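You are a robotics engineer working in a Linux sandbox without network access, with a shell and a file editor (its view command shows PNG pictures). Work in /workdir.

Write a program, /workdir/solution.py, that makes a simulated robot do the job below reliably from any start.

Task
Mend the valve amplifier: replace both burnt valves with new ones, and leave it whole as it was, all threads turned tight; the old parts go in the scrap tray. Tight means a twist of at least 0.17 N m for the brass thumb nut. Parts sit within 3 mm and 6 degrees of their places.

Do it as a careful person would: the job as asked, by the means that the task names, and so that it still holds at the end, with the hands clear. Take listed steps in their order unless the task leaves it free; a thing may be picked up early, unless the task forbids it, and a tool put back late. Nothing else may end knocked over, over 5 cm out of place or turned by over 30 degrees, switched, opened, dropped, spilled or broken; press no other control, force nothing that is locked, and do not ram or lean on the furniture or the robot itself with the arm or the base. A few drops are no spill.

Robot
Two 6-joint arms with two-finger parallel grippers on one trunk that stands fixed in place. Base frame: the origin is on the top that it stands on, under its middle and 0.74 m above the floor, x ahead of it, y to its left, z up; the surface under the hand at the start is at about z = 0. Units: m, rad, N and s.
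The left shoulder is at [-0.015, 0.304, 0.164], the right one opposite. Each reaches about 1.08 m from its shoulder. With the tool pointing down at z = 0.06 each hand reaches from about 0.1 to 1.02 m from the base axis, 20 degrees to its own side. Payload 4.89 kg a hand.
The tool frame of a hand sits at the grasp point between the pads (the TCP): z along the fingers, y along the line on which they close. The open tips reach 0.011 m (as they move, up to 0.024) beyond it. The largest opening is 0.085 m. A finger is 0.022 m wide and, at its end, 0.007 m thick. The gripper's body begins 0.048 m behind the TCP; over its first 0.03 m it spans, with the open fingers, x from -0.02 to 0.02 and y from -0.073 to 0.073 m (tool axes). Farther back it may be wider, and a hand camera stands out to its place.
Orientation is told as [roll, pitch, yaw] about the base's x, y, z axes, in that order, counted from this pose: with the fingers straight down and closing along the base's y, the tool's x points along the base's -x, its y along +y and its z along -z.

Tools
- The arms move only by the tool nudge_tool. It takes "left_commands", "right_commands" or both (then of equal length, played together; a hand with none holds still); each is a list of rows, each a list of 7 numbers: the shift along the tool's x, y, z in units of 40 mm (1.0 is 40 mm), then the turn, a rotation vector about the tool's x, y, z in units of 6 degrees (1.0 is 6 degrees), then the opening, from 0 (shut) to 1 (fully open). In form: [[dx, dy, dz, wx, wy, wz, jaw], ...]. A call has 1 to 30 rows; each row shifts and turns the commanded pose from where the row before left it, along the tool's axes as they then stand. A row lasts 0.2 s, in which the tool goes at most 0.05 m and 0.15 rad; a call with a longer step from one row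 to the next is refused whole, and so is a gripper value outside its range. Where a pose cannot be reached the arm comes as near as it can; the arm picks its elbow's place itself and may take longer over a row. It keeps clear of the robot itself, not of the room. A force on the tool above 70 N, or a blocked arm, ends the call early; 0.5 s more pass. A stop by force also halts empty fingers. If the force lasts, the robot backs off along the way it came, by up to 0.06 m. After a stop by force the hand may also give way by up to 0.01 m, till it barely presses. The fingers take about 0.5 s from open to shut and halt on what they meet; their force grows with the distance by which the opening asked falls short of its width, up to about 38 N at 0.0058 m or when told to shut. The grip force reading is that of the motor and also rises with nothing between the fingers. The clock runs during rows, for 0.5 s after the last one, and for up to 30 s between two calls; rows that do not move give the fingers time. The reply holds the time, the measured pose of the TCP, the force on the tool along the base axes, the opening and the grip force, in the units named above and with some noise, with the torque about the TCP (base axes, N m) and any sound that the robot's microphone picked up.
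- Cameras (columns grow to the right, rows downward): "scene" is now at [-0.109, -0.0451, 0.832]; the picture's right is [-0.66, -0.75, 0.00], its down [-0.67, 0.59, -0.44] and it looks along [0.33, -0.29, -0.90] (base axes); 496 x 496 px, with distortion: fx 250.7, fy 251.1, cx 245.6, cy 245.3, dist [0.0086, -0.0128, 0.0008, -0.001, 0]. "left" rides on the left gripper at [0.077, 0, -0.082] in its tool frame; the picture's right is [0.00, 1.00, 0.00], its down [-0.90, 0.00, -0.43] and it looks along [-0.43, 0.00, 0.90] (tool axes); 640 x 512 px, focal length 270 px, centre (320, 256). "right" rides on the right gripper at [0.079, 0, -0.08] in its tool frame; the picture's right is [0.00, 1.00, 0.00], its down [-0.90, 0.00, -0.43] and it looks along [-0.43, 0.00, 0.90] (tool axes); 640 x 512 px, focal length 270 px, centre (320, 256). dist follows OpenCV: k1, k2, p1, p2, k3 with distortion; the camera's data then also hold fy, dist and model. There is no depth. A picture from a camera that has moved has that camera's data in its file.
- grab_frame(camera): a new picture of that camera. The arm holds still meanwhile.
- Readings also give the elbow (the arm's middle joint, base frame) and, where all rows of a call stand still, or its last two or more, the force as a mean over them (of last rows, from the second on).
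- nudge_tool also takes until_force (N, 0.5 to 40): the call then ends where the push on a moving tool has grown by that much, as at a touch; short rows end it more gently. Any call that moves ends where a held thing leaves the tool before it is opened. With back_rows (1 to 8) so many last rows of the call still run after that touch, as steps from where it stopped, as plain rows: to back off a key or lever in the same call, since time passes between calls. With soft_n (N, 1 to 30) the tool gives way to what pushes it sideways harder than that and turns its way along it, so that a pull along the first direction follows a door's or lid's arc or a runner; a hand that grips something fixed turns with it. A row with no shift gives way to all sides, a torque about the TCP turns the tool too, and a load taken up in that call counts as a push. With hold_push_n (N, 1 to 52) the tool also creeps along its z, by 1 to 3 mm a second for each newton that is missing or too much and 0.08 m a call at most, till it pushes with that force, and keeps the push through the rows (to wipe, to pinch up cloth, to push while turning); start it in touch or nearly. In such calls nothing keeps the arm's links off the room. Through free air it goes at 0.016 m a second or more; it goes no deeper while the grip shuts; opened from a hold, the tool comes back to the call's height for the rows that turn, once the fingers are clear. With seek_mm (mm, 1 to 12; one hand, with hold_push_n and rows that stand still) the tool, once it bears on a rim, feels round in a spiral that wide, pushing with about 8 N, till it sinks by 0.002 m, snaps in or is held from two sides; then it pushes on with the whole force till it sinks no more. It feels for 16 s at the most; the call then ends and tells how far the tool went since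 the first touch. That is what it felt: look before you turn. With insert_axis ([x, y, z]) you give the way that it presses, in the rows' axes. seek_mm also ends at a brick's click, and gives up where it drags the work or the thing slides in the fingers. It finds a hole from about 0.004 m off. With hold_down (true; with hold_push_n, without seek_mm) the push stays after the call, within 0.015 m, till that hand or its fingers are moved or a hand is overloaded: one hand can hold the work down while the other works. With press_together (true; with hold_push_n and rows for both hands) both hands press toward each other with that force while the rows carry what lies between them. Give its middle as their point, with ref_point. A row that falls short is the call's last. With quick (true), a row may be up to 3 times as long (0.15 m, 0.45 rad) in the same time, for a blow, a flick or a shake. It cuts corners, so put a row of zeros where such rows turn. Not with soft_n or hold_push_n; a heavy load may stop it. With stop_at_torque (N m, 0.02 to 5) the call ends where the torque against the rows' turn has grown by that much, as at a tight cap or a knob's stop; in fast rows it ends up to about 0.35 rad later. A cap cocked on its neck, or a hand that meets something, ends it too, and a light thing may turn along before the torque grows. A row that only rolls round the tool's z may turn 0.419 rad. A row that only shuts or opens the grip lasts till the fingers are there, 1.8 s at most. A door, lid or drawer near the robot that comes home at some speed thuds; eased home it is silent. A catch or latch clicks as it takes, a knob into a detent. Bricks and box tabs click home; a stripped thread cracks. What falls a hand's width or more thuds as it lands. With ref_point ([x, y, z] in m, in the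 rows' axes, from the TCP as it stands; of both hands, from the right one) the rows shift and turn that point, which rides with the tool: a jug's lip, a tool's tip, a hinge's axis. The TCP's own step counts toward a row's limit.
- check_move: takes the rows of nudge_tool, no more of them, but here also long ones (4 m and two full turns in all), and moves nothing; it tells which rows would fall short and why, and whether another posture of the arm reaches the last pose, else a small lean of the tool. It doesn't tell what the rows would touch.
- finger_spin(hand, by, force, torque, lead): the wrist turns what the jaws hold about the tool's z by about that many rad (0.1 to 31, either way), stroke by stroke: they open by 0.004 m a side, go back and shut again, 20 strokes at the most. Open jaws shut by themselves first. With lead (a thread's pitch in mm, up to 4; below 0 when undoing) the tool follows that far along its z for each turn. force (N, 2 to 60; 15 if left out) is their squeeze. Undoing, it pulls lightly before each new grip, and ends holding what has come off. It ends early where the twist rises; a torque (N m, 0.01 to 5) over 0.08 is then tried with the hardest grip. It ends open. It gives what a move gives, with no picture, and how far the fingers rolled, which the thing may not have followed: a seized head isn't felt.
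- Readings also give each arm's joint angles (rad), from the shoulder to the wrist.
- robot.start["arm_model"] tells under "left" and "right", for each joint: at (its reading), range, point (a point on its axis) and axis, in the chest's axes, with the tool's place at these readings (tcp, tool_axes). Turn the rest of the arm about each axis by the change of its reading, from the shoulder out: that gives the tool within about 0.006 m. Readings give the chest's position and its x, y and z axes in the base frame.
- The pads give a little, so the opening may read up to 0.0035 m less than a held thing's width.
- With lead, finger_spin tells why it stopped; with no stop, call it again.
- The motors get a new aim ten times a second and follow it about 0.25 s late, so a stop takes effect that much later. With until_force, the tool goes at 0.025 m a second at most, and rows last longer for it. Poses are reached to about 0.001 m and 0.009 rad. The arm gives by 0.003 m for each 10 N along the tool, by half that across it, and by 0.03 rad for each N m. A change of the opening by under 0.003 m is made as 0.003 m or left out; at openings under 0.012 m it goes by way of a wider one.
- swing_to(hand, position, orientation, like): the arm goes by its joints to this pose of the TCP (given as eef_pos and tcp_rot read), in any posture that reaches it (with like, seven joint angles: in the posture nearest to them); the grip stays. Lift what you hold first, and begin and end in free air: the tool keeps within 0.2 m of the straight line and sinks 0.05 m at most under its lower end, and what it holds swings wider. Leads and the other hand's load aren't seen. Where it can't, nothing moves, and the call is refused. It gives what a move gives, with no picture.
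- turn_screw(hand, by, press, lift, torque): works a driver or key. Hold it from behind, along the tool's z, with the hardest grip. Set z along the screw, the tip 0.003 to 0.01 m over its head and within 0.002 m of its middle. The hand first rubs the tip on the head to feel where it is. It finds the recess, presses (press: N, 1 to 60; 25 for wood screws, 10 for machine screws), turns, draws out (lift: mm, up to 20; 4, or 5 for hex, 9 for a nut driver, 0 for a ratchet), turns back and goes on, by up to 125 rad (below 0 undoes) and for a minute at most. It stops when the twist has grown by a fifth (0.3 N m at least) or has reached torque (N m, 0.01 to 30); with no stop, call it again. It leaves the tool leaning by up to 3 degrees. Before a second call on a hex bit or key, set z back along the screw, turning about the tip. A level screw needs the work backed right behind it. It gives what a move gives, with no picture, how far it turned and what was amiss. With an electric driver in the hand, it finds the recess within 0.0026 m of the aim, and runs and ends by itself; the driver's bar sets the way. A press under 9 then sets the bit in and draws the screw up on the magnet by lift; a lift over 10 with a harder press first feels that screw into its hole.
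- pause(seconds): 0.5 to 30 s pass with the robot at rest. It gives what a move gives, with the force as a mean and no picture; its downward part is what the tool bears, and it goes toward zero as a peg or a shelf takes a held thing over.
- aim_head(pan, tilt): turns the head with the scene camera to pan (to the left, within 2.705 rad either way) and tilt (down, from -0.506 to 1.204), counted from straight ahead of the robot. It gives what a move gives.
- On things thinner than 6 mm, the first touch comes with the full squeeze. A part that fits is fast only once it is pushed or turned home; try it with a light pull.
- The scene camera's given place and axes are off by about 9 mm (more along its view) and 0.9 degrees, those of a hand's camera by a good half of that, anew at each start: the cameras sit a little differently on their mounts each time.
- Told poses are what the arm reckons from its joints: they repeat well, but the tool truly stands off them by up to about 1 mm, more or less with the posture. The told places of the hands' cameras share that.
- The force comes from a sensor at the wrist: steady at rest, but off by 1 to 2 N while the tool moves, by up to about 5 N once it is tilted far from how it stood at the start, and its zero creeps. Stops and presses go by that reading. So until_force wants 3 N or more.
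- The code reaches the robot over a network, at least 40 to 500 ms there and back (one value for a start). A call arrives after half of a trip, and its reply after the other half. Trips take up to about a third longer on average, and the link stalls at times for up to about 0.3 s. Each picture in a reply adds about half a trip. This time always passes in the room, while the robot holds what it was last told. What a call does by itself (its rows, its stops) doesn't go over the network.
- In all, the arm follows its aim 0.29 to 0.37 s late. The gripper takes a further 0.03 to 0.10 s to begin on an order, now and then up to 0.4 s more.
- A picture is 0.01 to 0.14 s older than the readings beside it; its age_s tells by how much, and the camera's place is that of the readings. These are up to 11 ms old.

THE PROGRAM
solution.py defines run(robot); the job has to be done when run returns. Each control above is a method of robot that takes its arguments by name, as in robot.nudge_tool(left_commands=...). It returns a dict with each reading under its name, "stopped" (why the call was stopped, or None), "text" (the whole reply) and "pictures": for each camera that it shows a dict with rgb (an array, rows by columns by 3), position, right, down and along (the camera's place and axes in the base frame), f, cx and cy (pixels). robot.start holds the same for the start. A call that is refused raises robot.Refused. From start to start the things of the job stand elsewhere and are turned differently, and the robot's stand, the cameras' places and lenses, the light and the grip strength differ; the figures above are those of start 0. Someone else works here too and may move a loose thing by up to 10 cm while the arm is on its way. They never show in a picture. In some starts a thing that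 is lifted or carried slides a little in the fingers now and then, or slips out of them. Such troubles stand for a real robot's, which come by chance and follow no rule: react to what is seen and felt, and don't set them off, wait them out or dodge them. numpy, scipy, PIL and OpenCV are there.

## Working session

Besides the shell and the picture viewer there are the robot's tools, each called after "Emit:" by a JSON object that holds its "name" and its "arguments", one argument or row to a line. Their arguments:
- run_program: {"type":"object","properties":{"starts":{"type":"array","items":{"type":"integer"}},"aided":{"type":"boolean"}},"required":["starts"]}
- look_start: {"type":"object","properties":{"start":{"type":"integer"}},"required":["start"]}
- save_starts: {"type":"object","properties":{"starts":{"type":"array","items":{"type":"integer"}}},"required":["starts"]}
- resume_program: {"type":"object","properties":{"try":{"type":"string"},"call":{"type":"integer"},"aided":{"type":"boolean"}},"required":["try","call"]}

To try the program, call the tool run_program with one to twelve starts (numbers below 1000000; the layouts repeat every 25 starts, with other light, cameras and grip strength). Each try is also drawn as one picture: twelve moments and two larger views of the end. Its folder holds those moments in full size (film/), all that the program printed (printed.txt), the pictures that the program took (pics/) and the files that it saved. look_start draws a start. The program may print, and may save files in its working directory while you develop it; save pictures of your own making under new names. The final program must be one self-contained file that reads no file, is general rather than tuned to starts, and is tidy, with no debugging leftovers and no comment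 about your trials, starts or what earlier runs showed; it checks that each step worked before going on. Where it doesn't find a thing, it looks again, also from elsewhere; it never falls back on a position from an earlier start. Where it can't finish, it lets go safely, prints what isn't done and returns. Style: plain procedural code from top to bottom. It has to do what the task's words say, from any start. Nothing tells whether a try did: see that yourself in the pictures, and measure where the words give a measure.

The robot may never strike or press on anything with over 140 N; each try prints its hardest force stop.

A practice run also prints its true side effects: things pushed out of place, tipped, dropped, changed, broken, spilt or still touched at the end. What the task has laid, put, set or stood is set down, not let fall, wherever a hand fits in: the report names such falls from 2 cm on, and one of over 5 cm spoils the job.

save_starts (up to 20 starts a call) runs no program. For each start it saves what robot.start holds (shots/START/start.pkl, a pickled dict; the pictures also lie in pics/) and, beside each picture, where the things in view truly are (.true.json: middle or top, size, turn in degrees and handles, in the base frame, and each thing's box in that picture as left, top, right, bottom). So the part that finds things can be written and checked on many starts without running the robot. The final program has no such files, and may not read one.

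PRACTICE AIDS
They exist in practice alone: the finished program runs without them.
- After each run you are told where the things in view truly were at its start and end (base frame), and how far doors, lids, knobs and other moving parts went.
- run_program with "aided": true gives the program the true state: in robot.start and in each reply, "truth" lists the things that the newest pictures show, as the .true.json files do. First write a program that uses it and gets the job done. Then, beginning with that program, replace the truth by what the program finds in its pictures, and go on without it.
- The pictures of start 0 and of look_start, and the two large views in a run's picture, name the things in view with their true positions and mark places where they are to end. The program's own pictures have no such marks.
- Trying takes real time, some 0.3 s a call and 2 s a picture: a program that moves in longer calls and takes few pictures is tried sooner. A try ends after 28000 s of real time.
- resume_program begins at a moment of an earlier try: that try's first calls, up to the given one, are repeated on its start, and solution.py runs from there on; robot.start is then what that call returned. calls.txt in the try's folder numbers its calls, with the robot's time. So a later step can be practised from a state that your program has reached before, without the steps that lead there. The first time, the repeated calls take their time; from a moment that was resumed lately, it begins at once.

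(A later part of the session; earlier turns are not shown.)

```bash
cd /workdir && wc -l src/*.py && cat build.sh && cat tmp/ed.py && cat src/a_head.py src/b_arm.py
```

```text
   96 src/a_head.py
  206 src/b_arm.py
  120 src/c_move.py
  275 src/d_see.py
   61 src/dev.py
  175 src/e_things.py
  183 src/f_find.py
  221 src/g_hand.py
  329 src/h_job.py
 1666 total
#!/bin/bash
cd /workdir
cat src/a_head.py src/b_arm.py src/c_move.py src/d_see.py src/e_things.py src/f_find.py src/g_hand.py src/h_job.py "$@" > solution.py
python3 -m py_compile solution.py && wc -l solution.py
def sub(f,a,b,n=1):
    f='/workdir/src/'+f+'.py'; s=open(f).read(); assert a in s,(f,a); open(f,'w').write(s.replace(a,b) if n==0 else s.replace(a,b,n))
def cut(f,a,z,b):
    """replace from the start of a up to (not including) z"""
    f='/workdir/src/'+f+'.py'; s=open(f).read(); i=s.index(a); j=s.index(z,i+1) if z else len(s); open(f,'w').write(s[:i]+b+s[j:])
"""Mend the valve amplifier: open it, swap the two burnt valves for new ones and close it again.

The right arm does the job and the left one is folded away. Places are 4 x 4 frames in the base
frame. Things are found by colour, then measured by fitting their edges in the hand camera's
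pictures. Every move through the air is checked against a model of the arm and the bench.
"""
from itertools import islice, product

import cv2
import numpy as np
from scipy.spatial.transform import Rotation

UP = np.array([0.0, 0.0, 1.0])
STATE = {}          # the robot, its last reply, the commanded pose, the camera's correction
THINGS = {}         # name -> (frame, boxes): what the arm has to keep clear of
MOUNTED = {}        # name -> frame on the amplifier, for the parts that sit on it


class Trouble(Exception):
    """A step did not work out."""


# ---------------------------------------------------------------- frames

def frame(position=(0, 0, 0), turn=(0, 0, 0)):
    """A frame from a position and a rotation vector or matrix."""
    result = np.eye(4)
    turn = np.asarray(turn, float)
    result[:3, :3] = turn if turn.ndim == 2 else cv2.Rodrigues(turn)[0]
    result[:3, 3] = position
    return result


def flat(x, y, z=0.0, yaw=0.0):
    return frame((x, y, z), (0, 0, yaw))


def shifted(place, by):
    return frame(by) @ place


def backed(tool, by):
    return tool @ frame((0, 0, -by))


def rolled(place, by):
    return place @ frame(turn=(0, 0, by))


def inverse(place):
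    return frame(-place[:3, :3].T @ place[:3, 3], place[:3, :3].T)


def apply(place, points):
    return np.asarray(points, float) @ place[:3, :3].T + place[:3, 3]


def turn_of(place):
    return Rotation.from_matrix(place[:3, :3]).as_rotvec()


def yaw_of(place):
    return np.arctan2(place[1, 0], place[0, 0])


def apart(a, b):
    """Distance and angle between two frames."""
    cosine = (np.sum(a[:3, :3] * b[:3, :3]) - 1) / 2
    return np.linalg.norm(a[:3, 3] - b[:3, 3]), np.arccos(np.clip(cosine, -1, 1))


def between(a, b, share):
    turn = frame(turn=turn_of(inverse(a) @ b) * share)
    return frame(a[:3, 3] + (b[:3, 3] - a[:3, 3]) * share, (a @ turn)[:3, :3])


def wrapped(angle, period=2 * np.pi):
    return (angle + period / 2) % period - period / 2


def box(x0, x1, y0, y1, z0, z1):
    return np.array([[x0, y0, z0], [x1, y1, z1]], float)


def corners(bounds):
    return np.array([[x, y, z] for x in bounds[:, 0] for y in bounds[:, 1] for z in bounds[:, 2]])


DOWN = frame(turn=(0, np.pi, 0))        # fingers straight down, closing along y


def from_above(x, y, z, yaw=0.0, lean=0.0):
    """A tool frame whose camera looks toward yaw; with lean > 0 the fingers point that way too."""
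    return flat(x, y, z, yaw) @ DOWN @ frame(turn=(0, -lean, 0))


# ---------------------------------------------------------------- the arm's geometry

JOINT_LOW = np.array([-2.9, -1.6, 0.15, -1.1, 0.3, -2.98])
JOINT_HIGH = np.array([2.9, 1.9, 2.8, 4.7, 2.84, 2.98])
FOOT = np.array([0.06, -0.42])          # the right arm's first axis
SHOULDER_SWEEP = 0.222                  # how far its shoulder swings out, at the height of the cage
HOVER = 0.065                           # how far from a thing the hand stops to look at it
CLUTTER_HEIGHT = 0.035
CAMERA_MOUNT = rolled(frame((0.077, 0, -0.0814), (0, -np.radians(25.5), 0)), np.pi / 2)
TRUNK = (np.eye(4), [box(-0.13, 0.055, -0.05, 0.05, 0, 0.19), box(-0.02, 0.14, 0.34, 0.5, 0, 0.24)])
NECK = (frame((0, 0, 0.164), (0, -0.246, 0)), [box(-0.022, 0.022, -0.022, 0.022, 0, 0.7), box(-0.08, 0.1, -0.09, 0.09, 0.58, 0.8)])
HAND_BOXES = [box(-0.043, 0.043, -0.043, 0.043, -0.17, -0.072), box(0.03, 0.105, -0.035, 0.035, -0.137, -0.073),
              box(-0.02, 0.02, -0.066, 0.066, -0.08, -0.025), box(-0.012, 0.012, -0.034, 0.034, -0.025, 0.023)]


def skeleton(joints, side=1):
    """The tool frames, and the points and axes of the links, for rows of joint angles."""
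    q = np.atleast_2d(joints)[:, :, None]
    heading, zero = side * q[:, 0], 0 * q[:, 0]
    ahead = np.hstack([np.cos(heading), np.sin(heading), zero])
    aside = side * np.hstack([-np.sin(heading), np.cos(heading), zero])
    bend = q[:, 1] + q[:, 2]
    pitch = bend - q[:, 3]
    base = zero + [FOOT[0], side * FOOT[1], 0.164]
    elbow = base + 0.425 * (np.sin(q[:, 1]) * ahead + np.cos(q[:, 1]) * UP)
    wrist = elbow + 0.392 * (np.sin(bend) * ahead + np.cos(bend) * UP)
    onward = np.cos(pitch) * ahead - np.sin(pitch) * UP
    centre = wrist + 0.134 * aside + 0.1 * onward
    z = aside * np.cos(q[:, 4]) - (np.sin(pitch) * ahead + np.cos(pitch) * UP) * np.sin(q[:, 4])
    x = -onward * np.cos(q[:, 5]) - side * np.cross(z, onward) * np.sin(q[:, 5])
    tools = np.tile(np.eye(4), (len(q), 1, 1))
    tools[:, :3] = np.stack([x, np.cross(z, x), z, centre + 0.242 * z], axis=2)
    return tools, base, elbow, wrist, centre, aside, onward


def joints_for(tool):
    """The right arm's joint angles for a tool frame, or None where it is out of reach."""
    x, z = tool[:3, 0], tool[:3, 2]
    centre = tool[:3, 3] - 0.242 * z - [*FOOT, 0.164]
    radius = np.hypot(centre[0], centre[1])
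    if radius < 0.15:
        return None
    heading = np.arctan2(centre[1], centre[0]) - np.arcsin(0.134 / radius)
    ahead = np.array([np.cos(heading), np.sin(heading), 0])
    pitch = np.arctan2(-z @ ahead, -z[2])
    onward = np.cos(pitch) * ahead - np.sin(pitch) * UP
    out, high = (centre - 0.1 * onward) @ ahead, centre[2] - 0.1 * onward[2]
    cosine = (out ** 2 + high ** 2 - 0.425 ** 2 - 0.392 ** 2) / (2 * 0.425 * 0.392)
    if abs(cosine) > 1:
        return None
    elbow = np.arccos(cosine)
    shoulder = np.arctan2(out, high) - np.arctan2(0.392 * np.sin(elbow), 0.425 + 0.392 * cosine)
    swing = np.arccos(np.clip(z[1] * ahead[0] - z[0] * ahead[1], -1, 1))
    roll = np.arctan2(-np.cross(z, onward) @ x, -onward @ x)
    joints = np.array([heading, shoulder, elbow, shoulder + elbow - pitch, swing, roll])
    return joints if np.all(joints > JOINT_LOW) and np.all(joints < JOINT_HIGH) else None


def tip_reach(gap):
    """How far the finger tips stand beyond the TCP."""
    return np.sqrt(0.0572 ** 2 - (gap / 2 - 0.005) ** 2) - 0.0335


def finger_parts(gap):
    """One finger as straight pieces: (y, z) at both ends, half width along x, half thickness."""
    y, tip = gap / 2, tip_reach(gap)
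    knuckle = (y + 0.0255, tip - 0.051)
    crank = (0.055 + gap / 12, -0.063 - gap * 0.28)
    return [((y + 0.004, tip - 0.004), (y + 0.004, tip - 0.036), 0.011, 0.004),
            ((y + 0.007, tip - 0.026), (y + 0.012, tip - 0.045), 0.013, 0.007),
            ((y + 0.012, tip - 0.042), knuckle, 0.014, 0.007),
            (knuckle, crank, 0.014, 0.008),
            ((y + 0.008, tip - 0.046), (0.013, -0.077), 0.02, 0.007)]


def hand_balls(gap):
    """The gripper and its camera as balls (x, y, z, radius) in the tool frame."""
    balls = [(0, 0, z, 0.043) for z in (-0.135, -0.115, -0.095)]
    balls += [(0, y, -0.07, 0.023) for y in (-0.02, 0, 0.02)]
    balls += [(x, y, z, 0.022) for x, z in ((0.05, -0.115), (0.083, -0.095)) for y in (-0.012, 0.012)]
    for start, end, width, radius in finger_parts(gap):
        for y, z in np.linspace(start, end, 5):
            balls += [(x, side * y, z, radius) for x in (radius - width, 0, width - radius) for side in (-1, 1)]
    return np.array(balls)


def balls_of(boxes):
    """Fill boxes with balls."""
    balls = []
    for low, high in boxes:
        radius = min(np.min(high - low) / 2, 0.014)
        axes = [np.linspace(a + radius, b - radius, int(np.ceil((b - a - 2 * radius) / 0.016)) + 1)
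                for a, b in zip(low, high)]
        balls += [(x, y, z, radius) for x in axes[0] for y in axes[1] for z in axes[2]]
    return np.array(balls)


def arm_balls(joints):
    """The tool frames, and the links as balls: centres, radii and the number of their link."""
    tools, base, elbow, wrist, centre, aside, onward = skeleton(joints)
    z = tools[:, :3, 2]
    ahead = np.cross(aside, UP)
    links = [(base - 0.13 * UP, base + 0.02 * UP, 0.066, 4),
             (base + 0.05 * aside, base + 0.145 * aside, 0.075, 5),
             (base + 0.138 * aside, elbow + 0.138 * aside, 0.062, 14),
             (elbow + 0.02 * aside, elbow + 0.155 * aside, 0.07, 4),
             (elbow + 0.007 * aside, wrist + 0.007 * aside, 0.047, 13),
             (wrist - 0.025 * aside, wrist + 0.134 * aside, 0.05, 6),
             (centre - 0.125 * onward, centre, 0.05, 5),
             (centre - 0.025 * z, centre + 0.085 * z, 0.047, 5)]
    rim = base + 0.186 * aside
    links += [(rim + 0.046 * spoke, rim - 0.046 * spoke, 0.03, 2)
              for spoke in (ahead, UP, 0.707 * (ahead + UP), 0.707 * (ahead - UP))]
    centres = np.concatenate([np.linspace(a, b, count, axis=1) for a, b, _, count in links], axis=1)
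    counts = [link[3] for link in links]
    numbers = [*range(8), 1, 1, 1, 1]
    return tools, centres, np.repeat([link[2] for link in links], counts), np.repeat(numbers, counts)


def box_distance(points, place, boxes):
    """Distance from each point to the nearest of a thing's boxes (below 0 inside)."""
    local = apply(inverse(place), points)
    nearest = np.inf
    for low, high in boxes:
        out = np.maximum(low - local, local - high)
        nearest = np.minimum(nearest, np.linalg.norm(np.maximum(out, 0), axis=-1) + np.minimum(out.max(-1), 0))
    return nearest


def room_distance(points, skip=()):
    """Distance from each point to the known things and to the odds and ends on the bench."""
    nearest = np.hypot(bench_distance("clutter", points), np.maximum(points[..., 2] - CLUTTER_HEIGHT, 0))
    for name, (place, boxes) in THINGS.items():
        if name not in skip:
            nearest = np.minimum(nearest, box_distance(points, place, boxes))
    return nearest


def clearance(joints, gap, load=None, skip=(), low=False):
    """The least room that arm, hand and load have, for each row of joint angles.

    The hand and its load may touch the things named in skip; with low, also the bench.
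    """
    tools, arm, radii, link = arm_balls(joints)
    hand = hand_balls(gap) if load is None else np.vstack([hand_balls(gap), load])
    held = hand[:, :3] @ tools[:, :3, :3].transpose(0, 2, 1) + tools[:, None, :3, 3]
    room = [room_distance(arm[:, link > 0]) - radii[link > 0], room_distance(held, skip) - hand[:, 3],
            arm[:, link > 1, 2] - radii[link > 1] - 0.01]
    bulky = slice(0, 10) if low else slice(None)
    room.append(held[:, bulky, 2] - hand[bulky, 3])
    every = np.r_[0:10, 10:len(hand):5]
    for mine, my_radii, others in ((held[:, every], hand[every, 3], (link < 3) | (link == 4)),
                                   (arm[:, link > 4], radii[link > 4], link < 3)):
        spans = np.linalg.norm(mine[:, :, None] - arm[:, None, others], axis=3) - radii[others]
        room.append(spans.min(2) - my_radii)
    return np.min([part.min(1) for part in room], axis=0)


def joint_steps(a, b, step=0.035):
    weights = np.array([1, 1, 1, 0.5, 0.5, 0.3])
    return np.linspace(a, b, int(np.max(np.abs(b - a) * weights) / step) + 2)


def find_path(start, goal, gap, load=None):
    """Joint waypoints from start to goal that keep clear of everything, or None."""
    ends = clearance(np.array([start, goal]), gap, load)

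    def free(a, b):
        steps = joint_steps(a, b)
        wanted = np.full(len(steps), 0.015)
        for end, room in zip((start, goal), ends):
            wanted = np.minimum(wanted, room - 0.002 + 0.02 * np.abs(steps - end).max(1))
        return all(np.all(clearance(steps[part], gap, load) >= wanted[part])
                   for part in (slice(None, None, 6), slice(None)))

    def raised(joints, height):
        tool = skeleton(joints)[0][0]
        return joints_for(shifted(tool, UP * max(height - tool[2, 3], 0)))

    if free(start, goal):
        return [start, goal]
    for height in (0.14, 0.2, 0.26, 0.32, 0.38, 0.44):
        path = [start, raised(start, height), raised(goal, height), goal]
        if all(q is not None for q in path) and all(free(a, b) for a, b in zip(path, path[1:])):
            return path
    random = np.random.default_rng(0)
    trees = [[[start]], [[goal]]]
    for count in range(240):
        grown, other = trees[count % 2], trees[1 - count % 2]
        near = (start, goal)[random.integers(2)]
        level = random.uniform() < 0.7 and max(abs(q[4] - np.pi / 2) for q in (start, goal)) < 0.05
        via = near + random.normal(size=6) * [0.4, 0.35, 0.4, 0.4, 0.3, 0.9]
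        if level:
            via[3:5] = via[1] + via[2] - (near[1] + near[2] - near[3]), near[4]
        via = np.clip(via, JOINT_LOW, JOINT_HIGH)
        if skeleton(via)[0][0, 2, 2] > -0.45 or clearance(via, gap, load)[0] < 0.015:
            continue
        stems = [min(tree, key=lambda path: np.abs(path[-1] - via).sum()) for tree in (grown, other)]
        if free(stems[0][-1], via):
            grown.append(stems[0] + [via])
            if free(via, stems[1][-1]):
                path = grown[-1] + stems[1][::-1]
                return path[::-1] if count % 2 else path
    return None
```

```bash
cd /workdir && cat src/c_move.py src/d_see.py
```

```text
# ---------------------------------------------------------------- moving

def measured(hand="right"):
    reply = STATE["reply"]
    turn = Rotation.from_euler("xyz", reply[hand + "_tcp_rot"]).as_matrix()
    return frame(reply[hand + "_eef_pos"], turn) @ DOWN


def reading(name):
    return np.array(STATE["reply"]["right_" + name])


def rows_through(start, poses, gap):
    rows = []
    for pose in poses:
        step = inverse(start) @ pose
        rows.append([*(step[:3, 3] / 0.04), *(turn_of(step) / np.radians(6)), gap / 0.085])
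        start = pose
    return np.array(rows).tolist()


def play(poses, gap=None, **options):
    """Take the right hand through these frames; returns why it stopped early, or None."""
    if gap is not None:
        STATE["gap"] = gap
    for first in range(0, len(poses), 30):
        part = poses[first:first + 30]
        reply = STATE["robot"].nudge_tool(right_commands=rows_through(STATE["tool"], part, STATE["gap"]), **options)
        STATE["reply"] = reply
        if reply["stopped"] or "hold_push_n" in options or "soft_n" in options:
            STATE["tool"] = measured()
            return reply["stopped"]
        pressed = np.linalg.norm(reading("contact_force")) > 4
        STATE["tool"] = between(part[-1], measured(), 0 if pressed else 0.5)
    return None


def line_to(goal, step=0.03, start=None):
    start = STATE["tool"] if start is None else start
    distance, angle = apart(start, goal)
    count = int(max(distance / step, angle / 0.12)) + 1
    return [between(start, goal, (i + 1) / count) for i in range(count)]


def slide(goal, step=0.03, gap=None, **options):
    """Move in a straight line."""
    return play(line_to(goal, step), gap, **options)


def rise(height, step=0.03):
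    return slide(shifted(STATE["tool"], UP * height), step)


def set_jaws(gap):
    play([STATE["tool"]], gap)
    return float(reading("finger_gap"))


def frames_along(path, side=1):
    """Tool frames along joint waypoints, spaced to fit into rows."""
    fine = skeleton(np.vstack([joint_steps(a, b, 0.005) for a, b in zip(path, path[1:])]), side)[0]
    poses = [fine[0]]
    for pose in fine[1:-1]:
        distance, angle = apart(poses[-1], pose)
        if distance > 0.03 or angle > 0.11:
            poses.append(pose)
    return poses[1:] + [fine[-1]]


def load_balls():
    return None if STATE["held"] is None else STATE["held"]["balls"]


def travel(goal, gap=None):
    """Go to a tool frame through free air. False, with nothing moved, where there is no way."""
    joints = joints_for(goal)
    gap = STATE["gap"] if gap is None else gap
    width = max(gap, float(reading("finger_gap")))
    if joints is None or clearance(joints, width, load_balls())[0] < 0.002:
        return False
    start = joints_for(STATE["tool"])
    start = np.delete(reading("joint angles"), 2) if start is None else start
    path = find_path(start, joints, width, load_balls())
    if path is None:
        return False
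    stopped = play(frames_along(path), gap)
    if stopped or apart(measured(), goal)[0] > 0.012:
        raise Trouble(f"a move through the air fell short ({stopped})")
    return True


def room_at(tool, gap, skip=(), load=None):
    """The least room that the hand has in coming to a frame along its fingers and leaving it upward."""
    joints = [joints_for(pose) for pose in (tool, backed(tool, HOVER / 2), backed(tool, HOVER), shifted(tool, UP * HOVER))]
    if any(q is None for q in joints) or np.ptp(joints, axis=0).max() > 1.2:
        return -1.0
    return clearance(np.array(joints), gap, load, skip, low=True).min()


def play_left(poses, gap):
    """Take the left hand through these frames, and note the room that its arm then takes."""
    for first in range(0, len(poses), 30):
        rows = rows_through(measured("left"), poses[first:first + 30], gap)
        STATE["reply"] = STATE["robot"].nudge_tool(left_commands=rows)
        if STATE["reply"]["stopped"]:
            break
    _, centres, radii, link = arm_balls(np.delete(STATE["reply"]["left_joint angles"], 2))
    low, high = [centres[0] * [1, -1, 1] + side * radii[:, None] for side in (-1, 1)]
    THINGS["left arm"] = (np.eye(4), [np.array([low[link == i].min(0), high[link == i].max(0)]) for i in range(1, 8)])
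    THINGS["left hand"] = (measured("left"), HAND_BOXES)
    if STATE["reply"]["stopped"] or apart(measured("left"), poses[-1])[0] > 0.01:
        raise Trouble(f"the left arm fell short ({STATE['reply']['stopped']})")


def slide_left(goal, gap):
    play_left(line_to(goal, 0.02, measured("left")), gap)


def swing_left(joints, gap):
    play_left(frames_along([np.delete(STATE["reply"]["left_joint angles"], 2), np.array(joints)], -1), gap)
# ---------------------------------------------------------------- seeing

def view_of(picture, on_hand):
    """A picture with its camera's frame and a mask of what the right arm does not hide."""
    axes = Rotation.from_matrix(np.column_stack([picture["right"], picture["down"], picture["along"]]))
    rgb = np.float32(picture["rgb"])
    view = {"told": frame(picture["position"], axes.as_matrix()), "on_hand": on_hand, "rgb": rgb,
            "open": np.ones(rgb.shape[:2], np.float32), "dist": picture.get("dist"),
            "focus": np.array([picture["f"], picture.get("fy", picture["f"])]),
            "middle": np.array([picture["cx"], picture["cy"]]) - 0.5}
    tools, links, radii, _ = arm_balls(np.delete(reading("joint angles"), 2))
    hand = hand_balls(float(reading("finger_gap")))[10:]
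    centres = np.vstack([links[0, :40], apply(tools[0], hand[:, :3])]) - camera_of(view)[:3, 3]
    radii = np.r_[radii[:40] - 0.005, hand[:, 3] + 0.002]
    depth = rays_of(view) @ centres.T
    return masked(view, np.any((depth > 0) & (np.sum(centres ** 2, 1) - depth ** 2 < radii ** 2), 2))


def camera_of(view, fix=None):
    return view["told"] @ (STATE["fix"] if fix is None else fix) if view["on_hand"] else view["told"]


def rays_of(view):
    """Directions of sight on a coarse grid over the picture."""
    rows, columns = view["open"].shape
    rays = np.dstack(np.meshgrid(np.arange(1.5, columns, 4), np.arange(1.5, rows, 4)))
    rays = np.dstack([(rays - view["middle"]) / view["focus"], np.ones(rays.shape[:2])])
    return rays / np.linalg.norm(rays, axis=2, keepdims=True) @ camera_of(view)[:3, :3].T


def masked(view, hidden):
    shown = cv2.resize(np.float32(~hidden), view["open"].shape[::-1], interpolation=cv2.INTER_NEAREST)
    return {**view, "open": view["open"] * shown}


def without(view, things):
    """The view with these things masked out."""
    eye = camera_of(view)[:3, 3]
    far = eye + 2 * rays_of(view)
    for place, boxes in things:
        view = masked(view, behind(eye, far, place, [bounds + [[-0.003], [0.003]] for bounds in boxes]))
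    return view


def project(view, points, fix=None):
    local = apply(inverse(camera_of(view, fix)), points)
    ray = local[..., :2] / np.maximum(local[..., 2:], 1e-3)
    if view["dist"] is not None:
        square = np.minimum(np.sum(ray ** 2, -1, keepdims=True), 3)
        ray = ray * (1 + view["dist"][0] * square + view["dist"][1] * square ** 2)
    return ray * view["focus"] + view["middle"]


def sample(image, pixels):
    """The image at these pixels; 0 outside."""
    flat_list = np.float32(pixels).reshape(-1, 2)
    padded = np.pad(flat_list, ((0, -len(flat_list) % 1024), (0, 0))).reshape(-1, 1024, 2)
    values = cv2.remap(image, padded, None, cv2.INTER_LINEAR)
    return values.reshape(-1, *image.shape[2:])[:len(flat_list)].reshape(pixels.shape[:-1] + image.shape[2:])


def behind(eye, points, place, boxes):
    """Which of the points a thing's boxes hide from an eye."""
    start, ends = apply(inverse(place), eye), apply(inverse(place), points)
    way = ends - start + 1e-9
    hidden = np.zeros(points.shape[:-1], bool)
    for low, high in boxes:
        a, b = (low + 0.0005 - start) / way, (high - 0.0005 - start) / way
        hidden |= np.minimum(a, b).max(-1) < np.minimum(np.maximum(a, b).min(-1), 1)
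    return hidden


def in_sight(view, points, things):
    seen = sample(view["open"], project(view, points)) > 0.99
    for place, boxes in things:
        seen &= ~behind(camera_of(view)[:3, 3], points, place, boxes)
    return seen


def patch(x, y, z, colour):
    """Rows (x, y, z, r, g, b) of a colour pattern."""
    return [(a, b, z, *colour) for a in np.atleast_1d(x) for b in np.atleast_1d(y)]


def shades(rgb, colours):
    """Lab values for matching with these colours, without glare; where they are equally red, without shadow too."""
    if np.ptp(colours[:, 0]) == 0:
        rgb = np.minimum(rgb * colours[0, 0] / np.maximum(rgb[..., :1], 30), 255)
    return cv2.cvtColor(np.float32(np.minimum(rgb, colours.max(0)) / 255), cv2.COLOR_RGB2Lab)


def likeness(view, pattern, spots):
    """How well the picture matches a pattern laid at each (x, y, yaw), from -1 to 1."""
    pattern = np.array(pattern)
    ground = spots[:, :1] + 1j * spots[:, 1:2] + np.exp(1j * spots[:, 2:]) * (pattern[:, 0] + 1j * pattern[:, 1])
    pixels = project(view, np.dstack([ground.real, ground.imag, 0 * ground.real + pattern[:, 2]]))
    weight = np.float32(sample(view["open"], pixels) > 0.99)[..., None]
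    count = weight.sum(1, keepdims=True) + 1e-6
    labs = [shades(rgb, pattern[:, 3:]) for rgb in (sample(view["rgb"], pixels), pattern[None, :, 3:])]
    seen, wanted = [weight * (lab - (weight * lab).sum(1, keepdims=True) / count) for lab in labs]
    shared, mine, theirs = [np.sum(a * b, (1, 2)) for a, b in ((seen, wanted), (seen, seen), (wanted, wanted))]
    strength = np.sqrt(np.maximum(mine, 0.5 * theirs) * theirs) + 1e-6
    return shared / strength * np.minimum(count.ravel() / len(pattern) + 0.2, 1)


def search(view, pattern, area, step, yaws, wanted=1):
    """The best matches of a pattern within area (x0, x1, y0, y1), as (likeness, frame)."""
    spots = np.array(np.meshgrid(np.arange(*area[:2], step), np.arange(*area[2:], step), yaws)).reshape(3, -1).T
    spots = spots[sample(view["open"], project(view, spots * [1, 1, 0] + UP * pattern[0][2])) > 0]
    if not len(spots):
        return []
    scores = np.concatenate([likeness(view, pattern, part) for part in np.array_split(spots, len(spots) // 8000 + 1)])
    steps = np.array([step, step, np.ptp(yaws) / len(yaws)])
    around = np.array(np.meshgrid(*[np.linspace(-1, 1, 5)] * 3)).reshape(3, -1).T * steps
    matches = []
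    for _ in range(wanted + 2):
        spot = spots[scores.argmax()]
        scores[np.linalg.norm(spots[:, :2] - spot[:2], axis=1) < 0.025] = -1
        for scale in (0.8, 0.4, 0.2):
            near = likeness(view, pattern, spot + around * scale)
            spot = spot + around[near.argmax()] * scale
        if all(np.linalg.norm(place[:2, 3] - spot[:2]) > 0.025 for _, place in matches):
            matches.append((near.max(), flat(spot[0], spot[1], 0, spot[2])))
    return sorted(matches, key=lambda match: -match[0])[:wanted]


def edge(start, end, count, contrast):
    """Rows (point, direction, colour step from its right side to its left) along a straight edge."""
    points = np.linspace(start, end, count + 2)[1:-1]
    return np.hstack([points, np.tile([*np.subtract(end, start), *contrast], (count, 1))])


def rectangle(x0, x1, y0, y1, z, contrast, spacing=0.005):
    ends = np.array([[x0, y0, z], [x1, y0, z], [x1, y1, z], [x0, y1, z], [x0, y0, z]])
    return np.vstack([edge(a, b, int(np.linalg.norm(b - a) / spacing), contrast) for a, b in zip(ends, ends[1:])])


def circle(x, y, z, radius, contrast, count=24):
    angle = np.arange(count) * 2 * np.pi / count
    spokes = np.c_[np.cos(angle), np.sin(angle), 0 * angle]
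    return np.hstack([[x, y, z] + radius * spokes, np.cross(UP, spokes), np.tile(contrast, (count, 1))])


def ring(x, y, z, radius, colour, count):
    return [(*row[:3], *colour) for row in circle(x, y, z, radius, colour, count)]


def edges_at(place, edges):
    return np.hstack([apply(place, edges[:, :3]), edges[:, 3:6] @ place[:3, :3].T, edges[:, 6:]])


def normals(view, place, edges, fix=None):
    """The pixels of edges, and the directions across them."""
    pixels = project(view, apply(place, edges[:, :3]), fix)
    along = project(view, apply(place, edges[:, :3] + 1e-4 * edges[:, 3:6]), fix) - pixels
    return pixels, along[:, ::-1] * [1, -1] / (np.linalg.norm(along, axis=1, keepdims=True) + 1e-12)


def contrast_of(steps, edges):
    """How much of these colour steps, given per edge, is of the sort that the edge has."""
    size = np.linalg.norm(edges[:, 6:9], axis=1, keepdims=True)
    return np.where(size > 0, np.einsum("ijk,ik->ij", steps, edges[:, 6:9]) / (size + 1e-9), np.linalg.norm(steps, axis=2))


def find_edges(view, place, edges, reach, fix):
    """For each model edge: the pixel where the picture has it, its normal and its strength."""
    pixels, normal = normals(view, place, edges, fix)
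    offsets = np.arange(-reach - 1.5, reach + 1.6, 0.5)
    line = pixels[:, None] + normal[:, None] * offsets[:, None]
    colours = sum(sample(view["rgb"], line + side * normal[:, None, ::-1] * [-1, 1]) for side in (-1.2, 0, 1.2)) / 3
    slope = contrast_of(colours[:, 4:] - colours[:, :-4], edges)
    offsets = offsets[2:-2]
    peak = (np.sqrt(np.maximum(slope, 0)) * np.exp(-0.5 * (offsets / reach) ** 2))[:, 1:-1].argmax(1) + 1
    rows = np.arange(len(edges))
    for _ in range(2):
        peak = np.clip(peak + np.argmax([slope[rows, peak + side] for side in (-1, 0, 1)], 0) - 1, 1, len(offsets) - 2)
    a, b, c = (slope[rows, peak + side] for side in (-1, 0, 1))
    offset = offsets[peak] + 0.25 * np.clip((a - c) / np.minimum(a - 2 * b + c, -1e-6), -1, 1)
    return pixels + normal * offset[:, None], normal, np.where((b >= a) & (b >= c), b, 0)


def visible_edges(view, model, place, fix=None):
    edges = model["edges"](apply(inverse(place), camera_of(view, fix)[:3, 3]))
    return edges[in_sight(view, apply(place, edges[:, :3]), [(place, model["boxes"]), *model["others"]])]


def moved(place, model, by):
    return place @ model["pivot"] @ frame(by[:3], by[3:6]) @ inverse(model["pivot"])


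def scan(view, model, place, spans):
    """Try all shifts and turns up to spans; returns how well the best one fits the picture, and that one."""
    edges = visible_edges(view, model, place)
    if len(edges) < 10:
        return 0.0, np.zeros(6)
    changes = np.array(list(product(*[np.linspace(-span, span, 15 if span else 1) for span in spans])))
    pixels = project(view, np.stack([apply(moved(place, model, by), edges[:, :3]) for by in changes], axis=1))
    across = 2.2 * normals(view, place, edges)[1][:, None]
    steps = sample(view["rgb"], pixels + across) - sample(view["rgb"], pixels - across)
    scores = np.tanh(contrast_of(steps, edges) / 50).mean(0)
    best = np.argmax(scores - 0.03 * np.sum((changes / np.maximum(spans, 1e-9)) ** 2, axis=1))
    return scores[best], changes[best]


def fit(views, model, place, freedom, first=np.zeros(6), reaches=(4, 3, 3, 2, 2), calibrate=False):
    """Move a thing's frame, from a first change on, till its edges lie on those in the pictures.

    freedom is how far it may be off along and about the axes of the model's pivot. With calibrate,
    the hand camera's mounting is fitted too. Returns the frame and the share of the visible edges
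    that were found where they belong.
    """
    scale = np.r_[freedom, np.array([0.005, 0.005, 0.005, 0.01, 0.01, 0.01]) * calibrate]
    free = np.flatnonzero(scale)
    change = np.r_[first, np.zeros(6)]

    def frames(values):
        return moved(place, model, values), STATE["fix"] @ frame(values[6:9], values[9:])

    def misses(values):
        now, fix = frames(values)
        return np.concatenate([np.sum((project(view, apply(now, points), fix) - pixels) * normal, 1)
                               for view, points, pixels, normal, _ in found])

    for reach in reaches:
        now, fix = frames(change)
        seen = [(view, visible_edges(view, model, now, fix)) for view in views]
        found = [(view, edges[:, :3], *find_edges(view, now, edges, reach, fix)) for view, edges in seen if len(edges)]
        if not found:
            return place, 0.0
        trust = np.clip((np.concatenate([item[4] for item in found]) - 5) / 20, 0, 1)
        for _ in range(3):
            miss = misses(change)
            slopes = np.array([misses(change + 1e-3 * scale * np.eye(12)[i]) - miss for i in free]).T * 1e3
            weighted = slopes.T * trust / (1 + (miss / max(0.25 * reach, 0.8)) ** 2)
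            change[free] -= scale[free] * np.linalg.solve(weighted @ slopes + np.eye(len(free)),
                                                          weighted @ miss + change[free] / scale[free])
    miss = misses(change)
    now, STATE["fix"] = frames(change)
    STATE["dev"] = (found, miss, trust)
    return now, np.sum((np.abs(miss) < 1.3) & (trust > 0.1)) / max(len(trust), 20)


GRID = np.dstack(np.meshgrid(np.arange(-0.1, 0.6, 0.004), np.arange(-1.2, 0.5, 0.004), 0.0))


def bare_wood(view):
    """Which cells of the bench a view shows, and which of those show plain wood."""
    rgb = cv2.GaussianBlur(view["rgb"], (0, 0), 1.0) + 1
    red, green, blue = rgb.transpose(2, 0, 1)
    warm = (red > 1.15 * green) & (green > 1.4 * blue) & (red > 110)
    usual = np.median(rgb[warm], axis=0) if warm.any() else np.array(WOOD)
    tint = green / red - usual[1] / usual[0]
    glare = (red > 0.95 * usual[0]) & (tint > 0)
    wood = glare | (red > 0.42 * usual[0]) & (np.abs(tint) < 0.1) & (blue < 0.85 * green)
    steep = cv2.morphologyEx(np.log(green), cv2.MORPH_GRADIENT, np.ones((3, 3))) > 0.22
    pixels = project(view, GRID)
    shown = sample(view["open"], pixels) > 0.99
    return shown, shown & (sample(np.float32(wood & ~steep), pixels) > 0.5)


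def map_bench(views):
    """Note how far each cell of the bench is from odds and ends, and from anything not seen to be free."""
    shown, wood = np.any([bare_wood(without(view, THINGS.values())) for view in views], axis=0)
    wood = cv2.medianBlur(np.uint8(wood), 3) > 0
    known = np.zeros_like(shown)
    for place, boxes in THINGS.values():
        known |= box_distance(GRID + 0.003 * UP, place, boxes) < 0.03
    for name, free in (("clutter", wood | known), ("unsure", wood)):
        STATE[name] = cv2.distanceTransform(np.uint8(free), cv2.DIST_L2, 5) * 0.004


def bench_distance(name, points):
    return sample(STATE[name], (points[..., :2] - GRID[0, 0, :2]) / 0.004)
```

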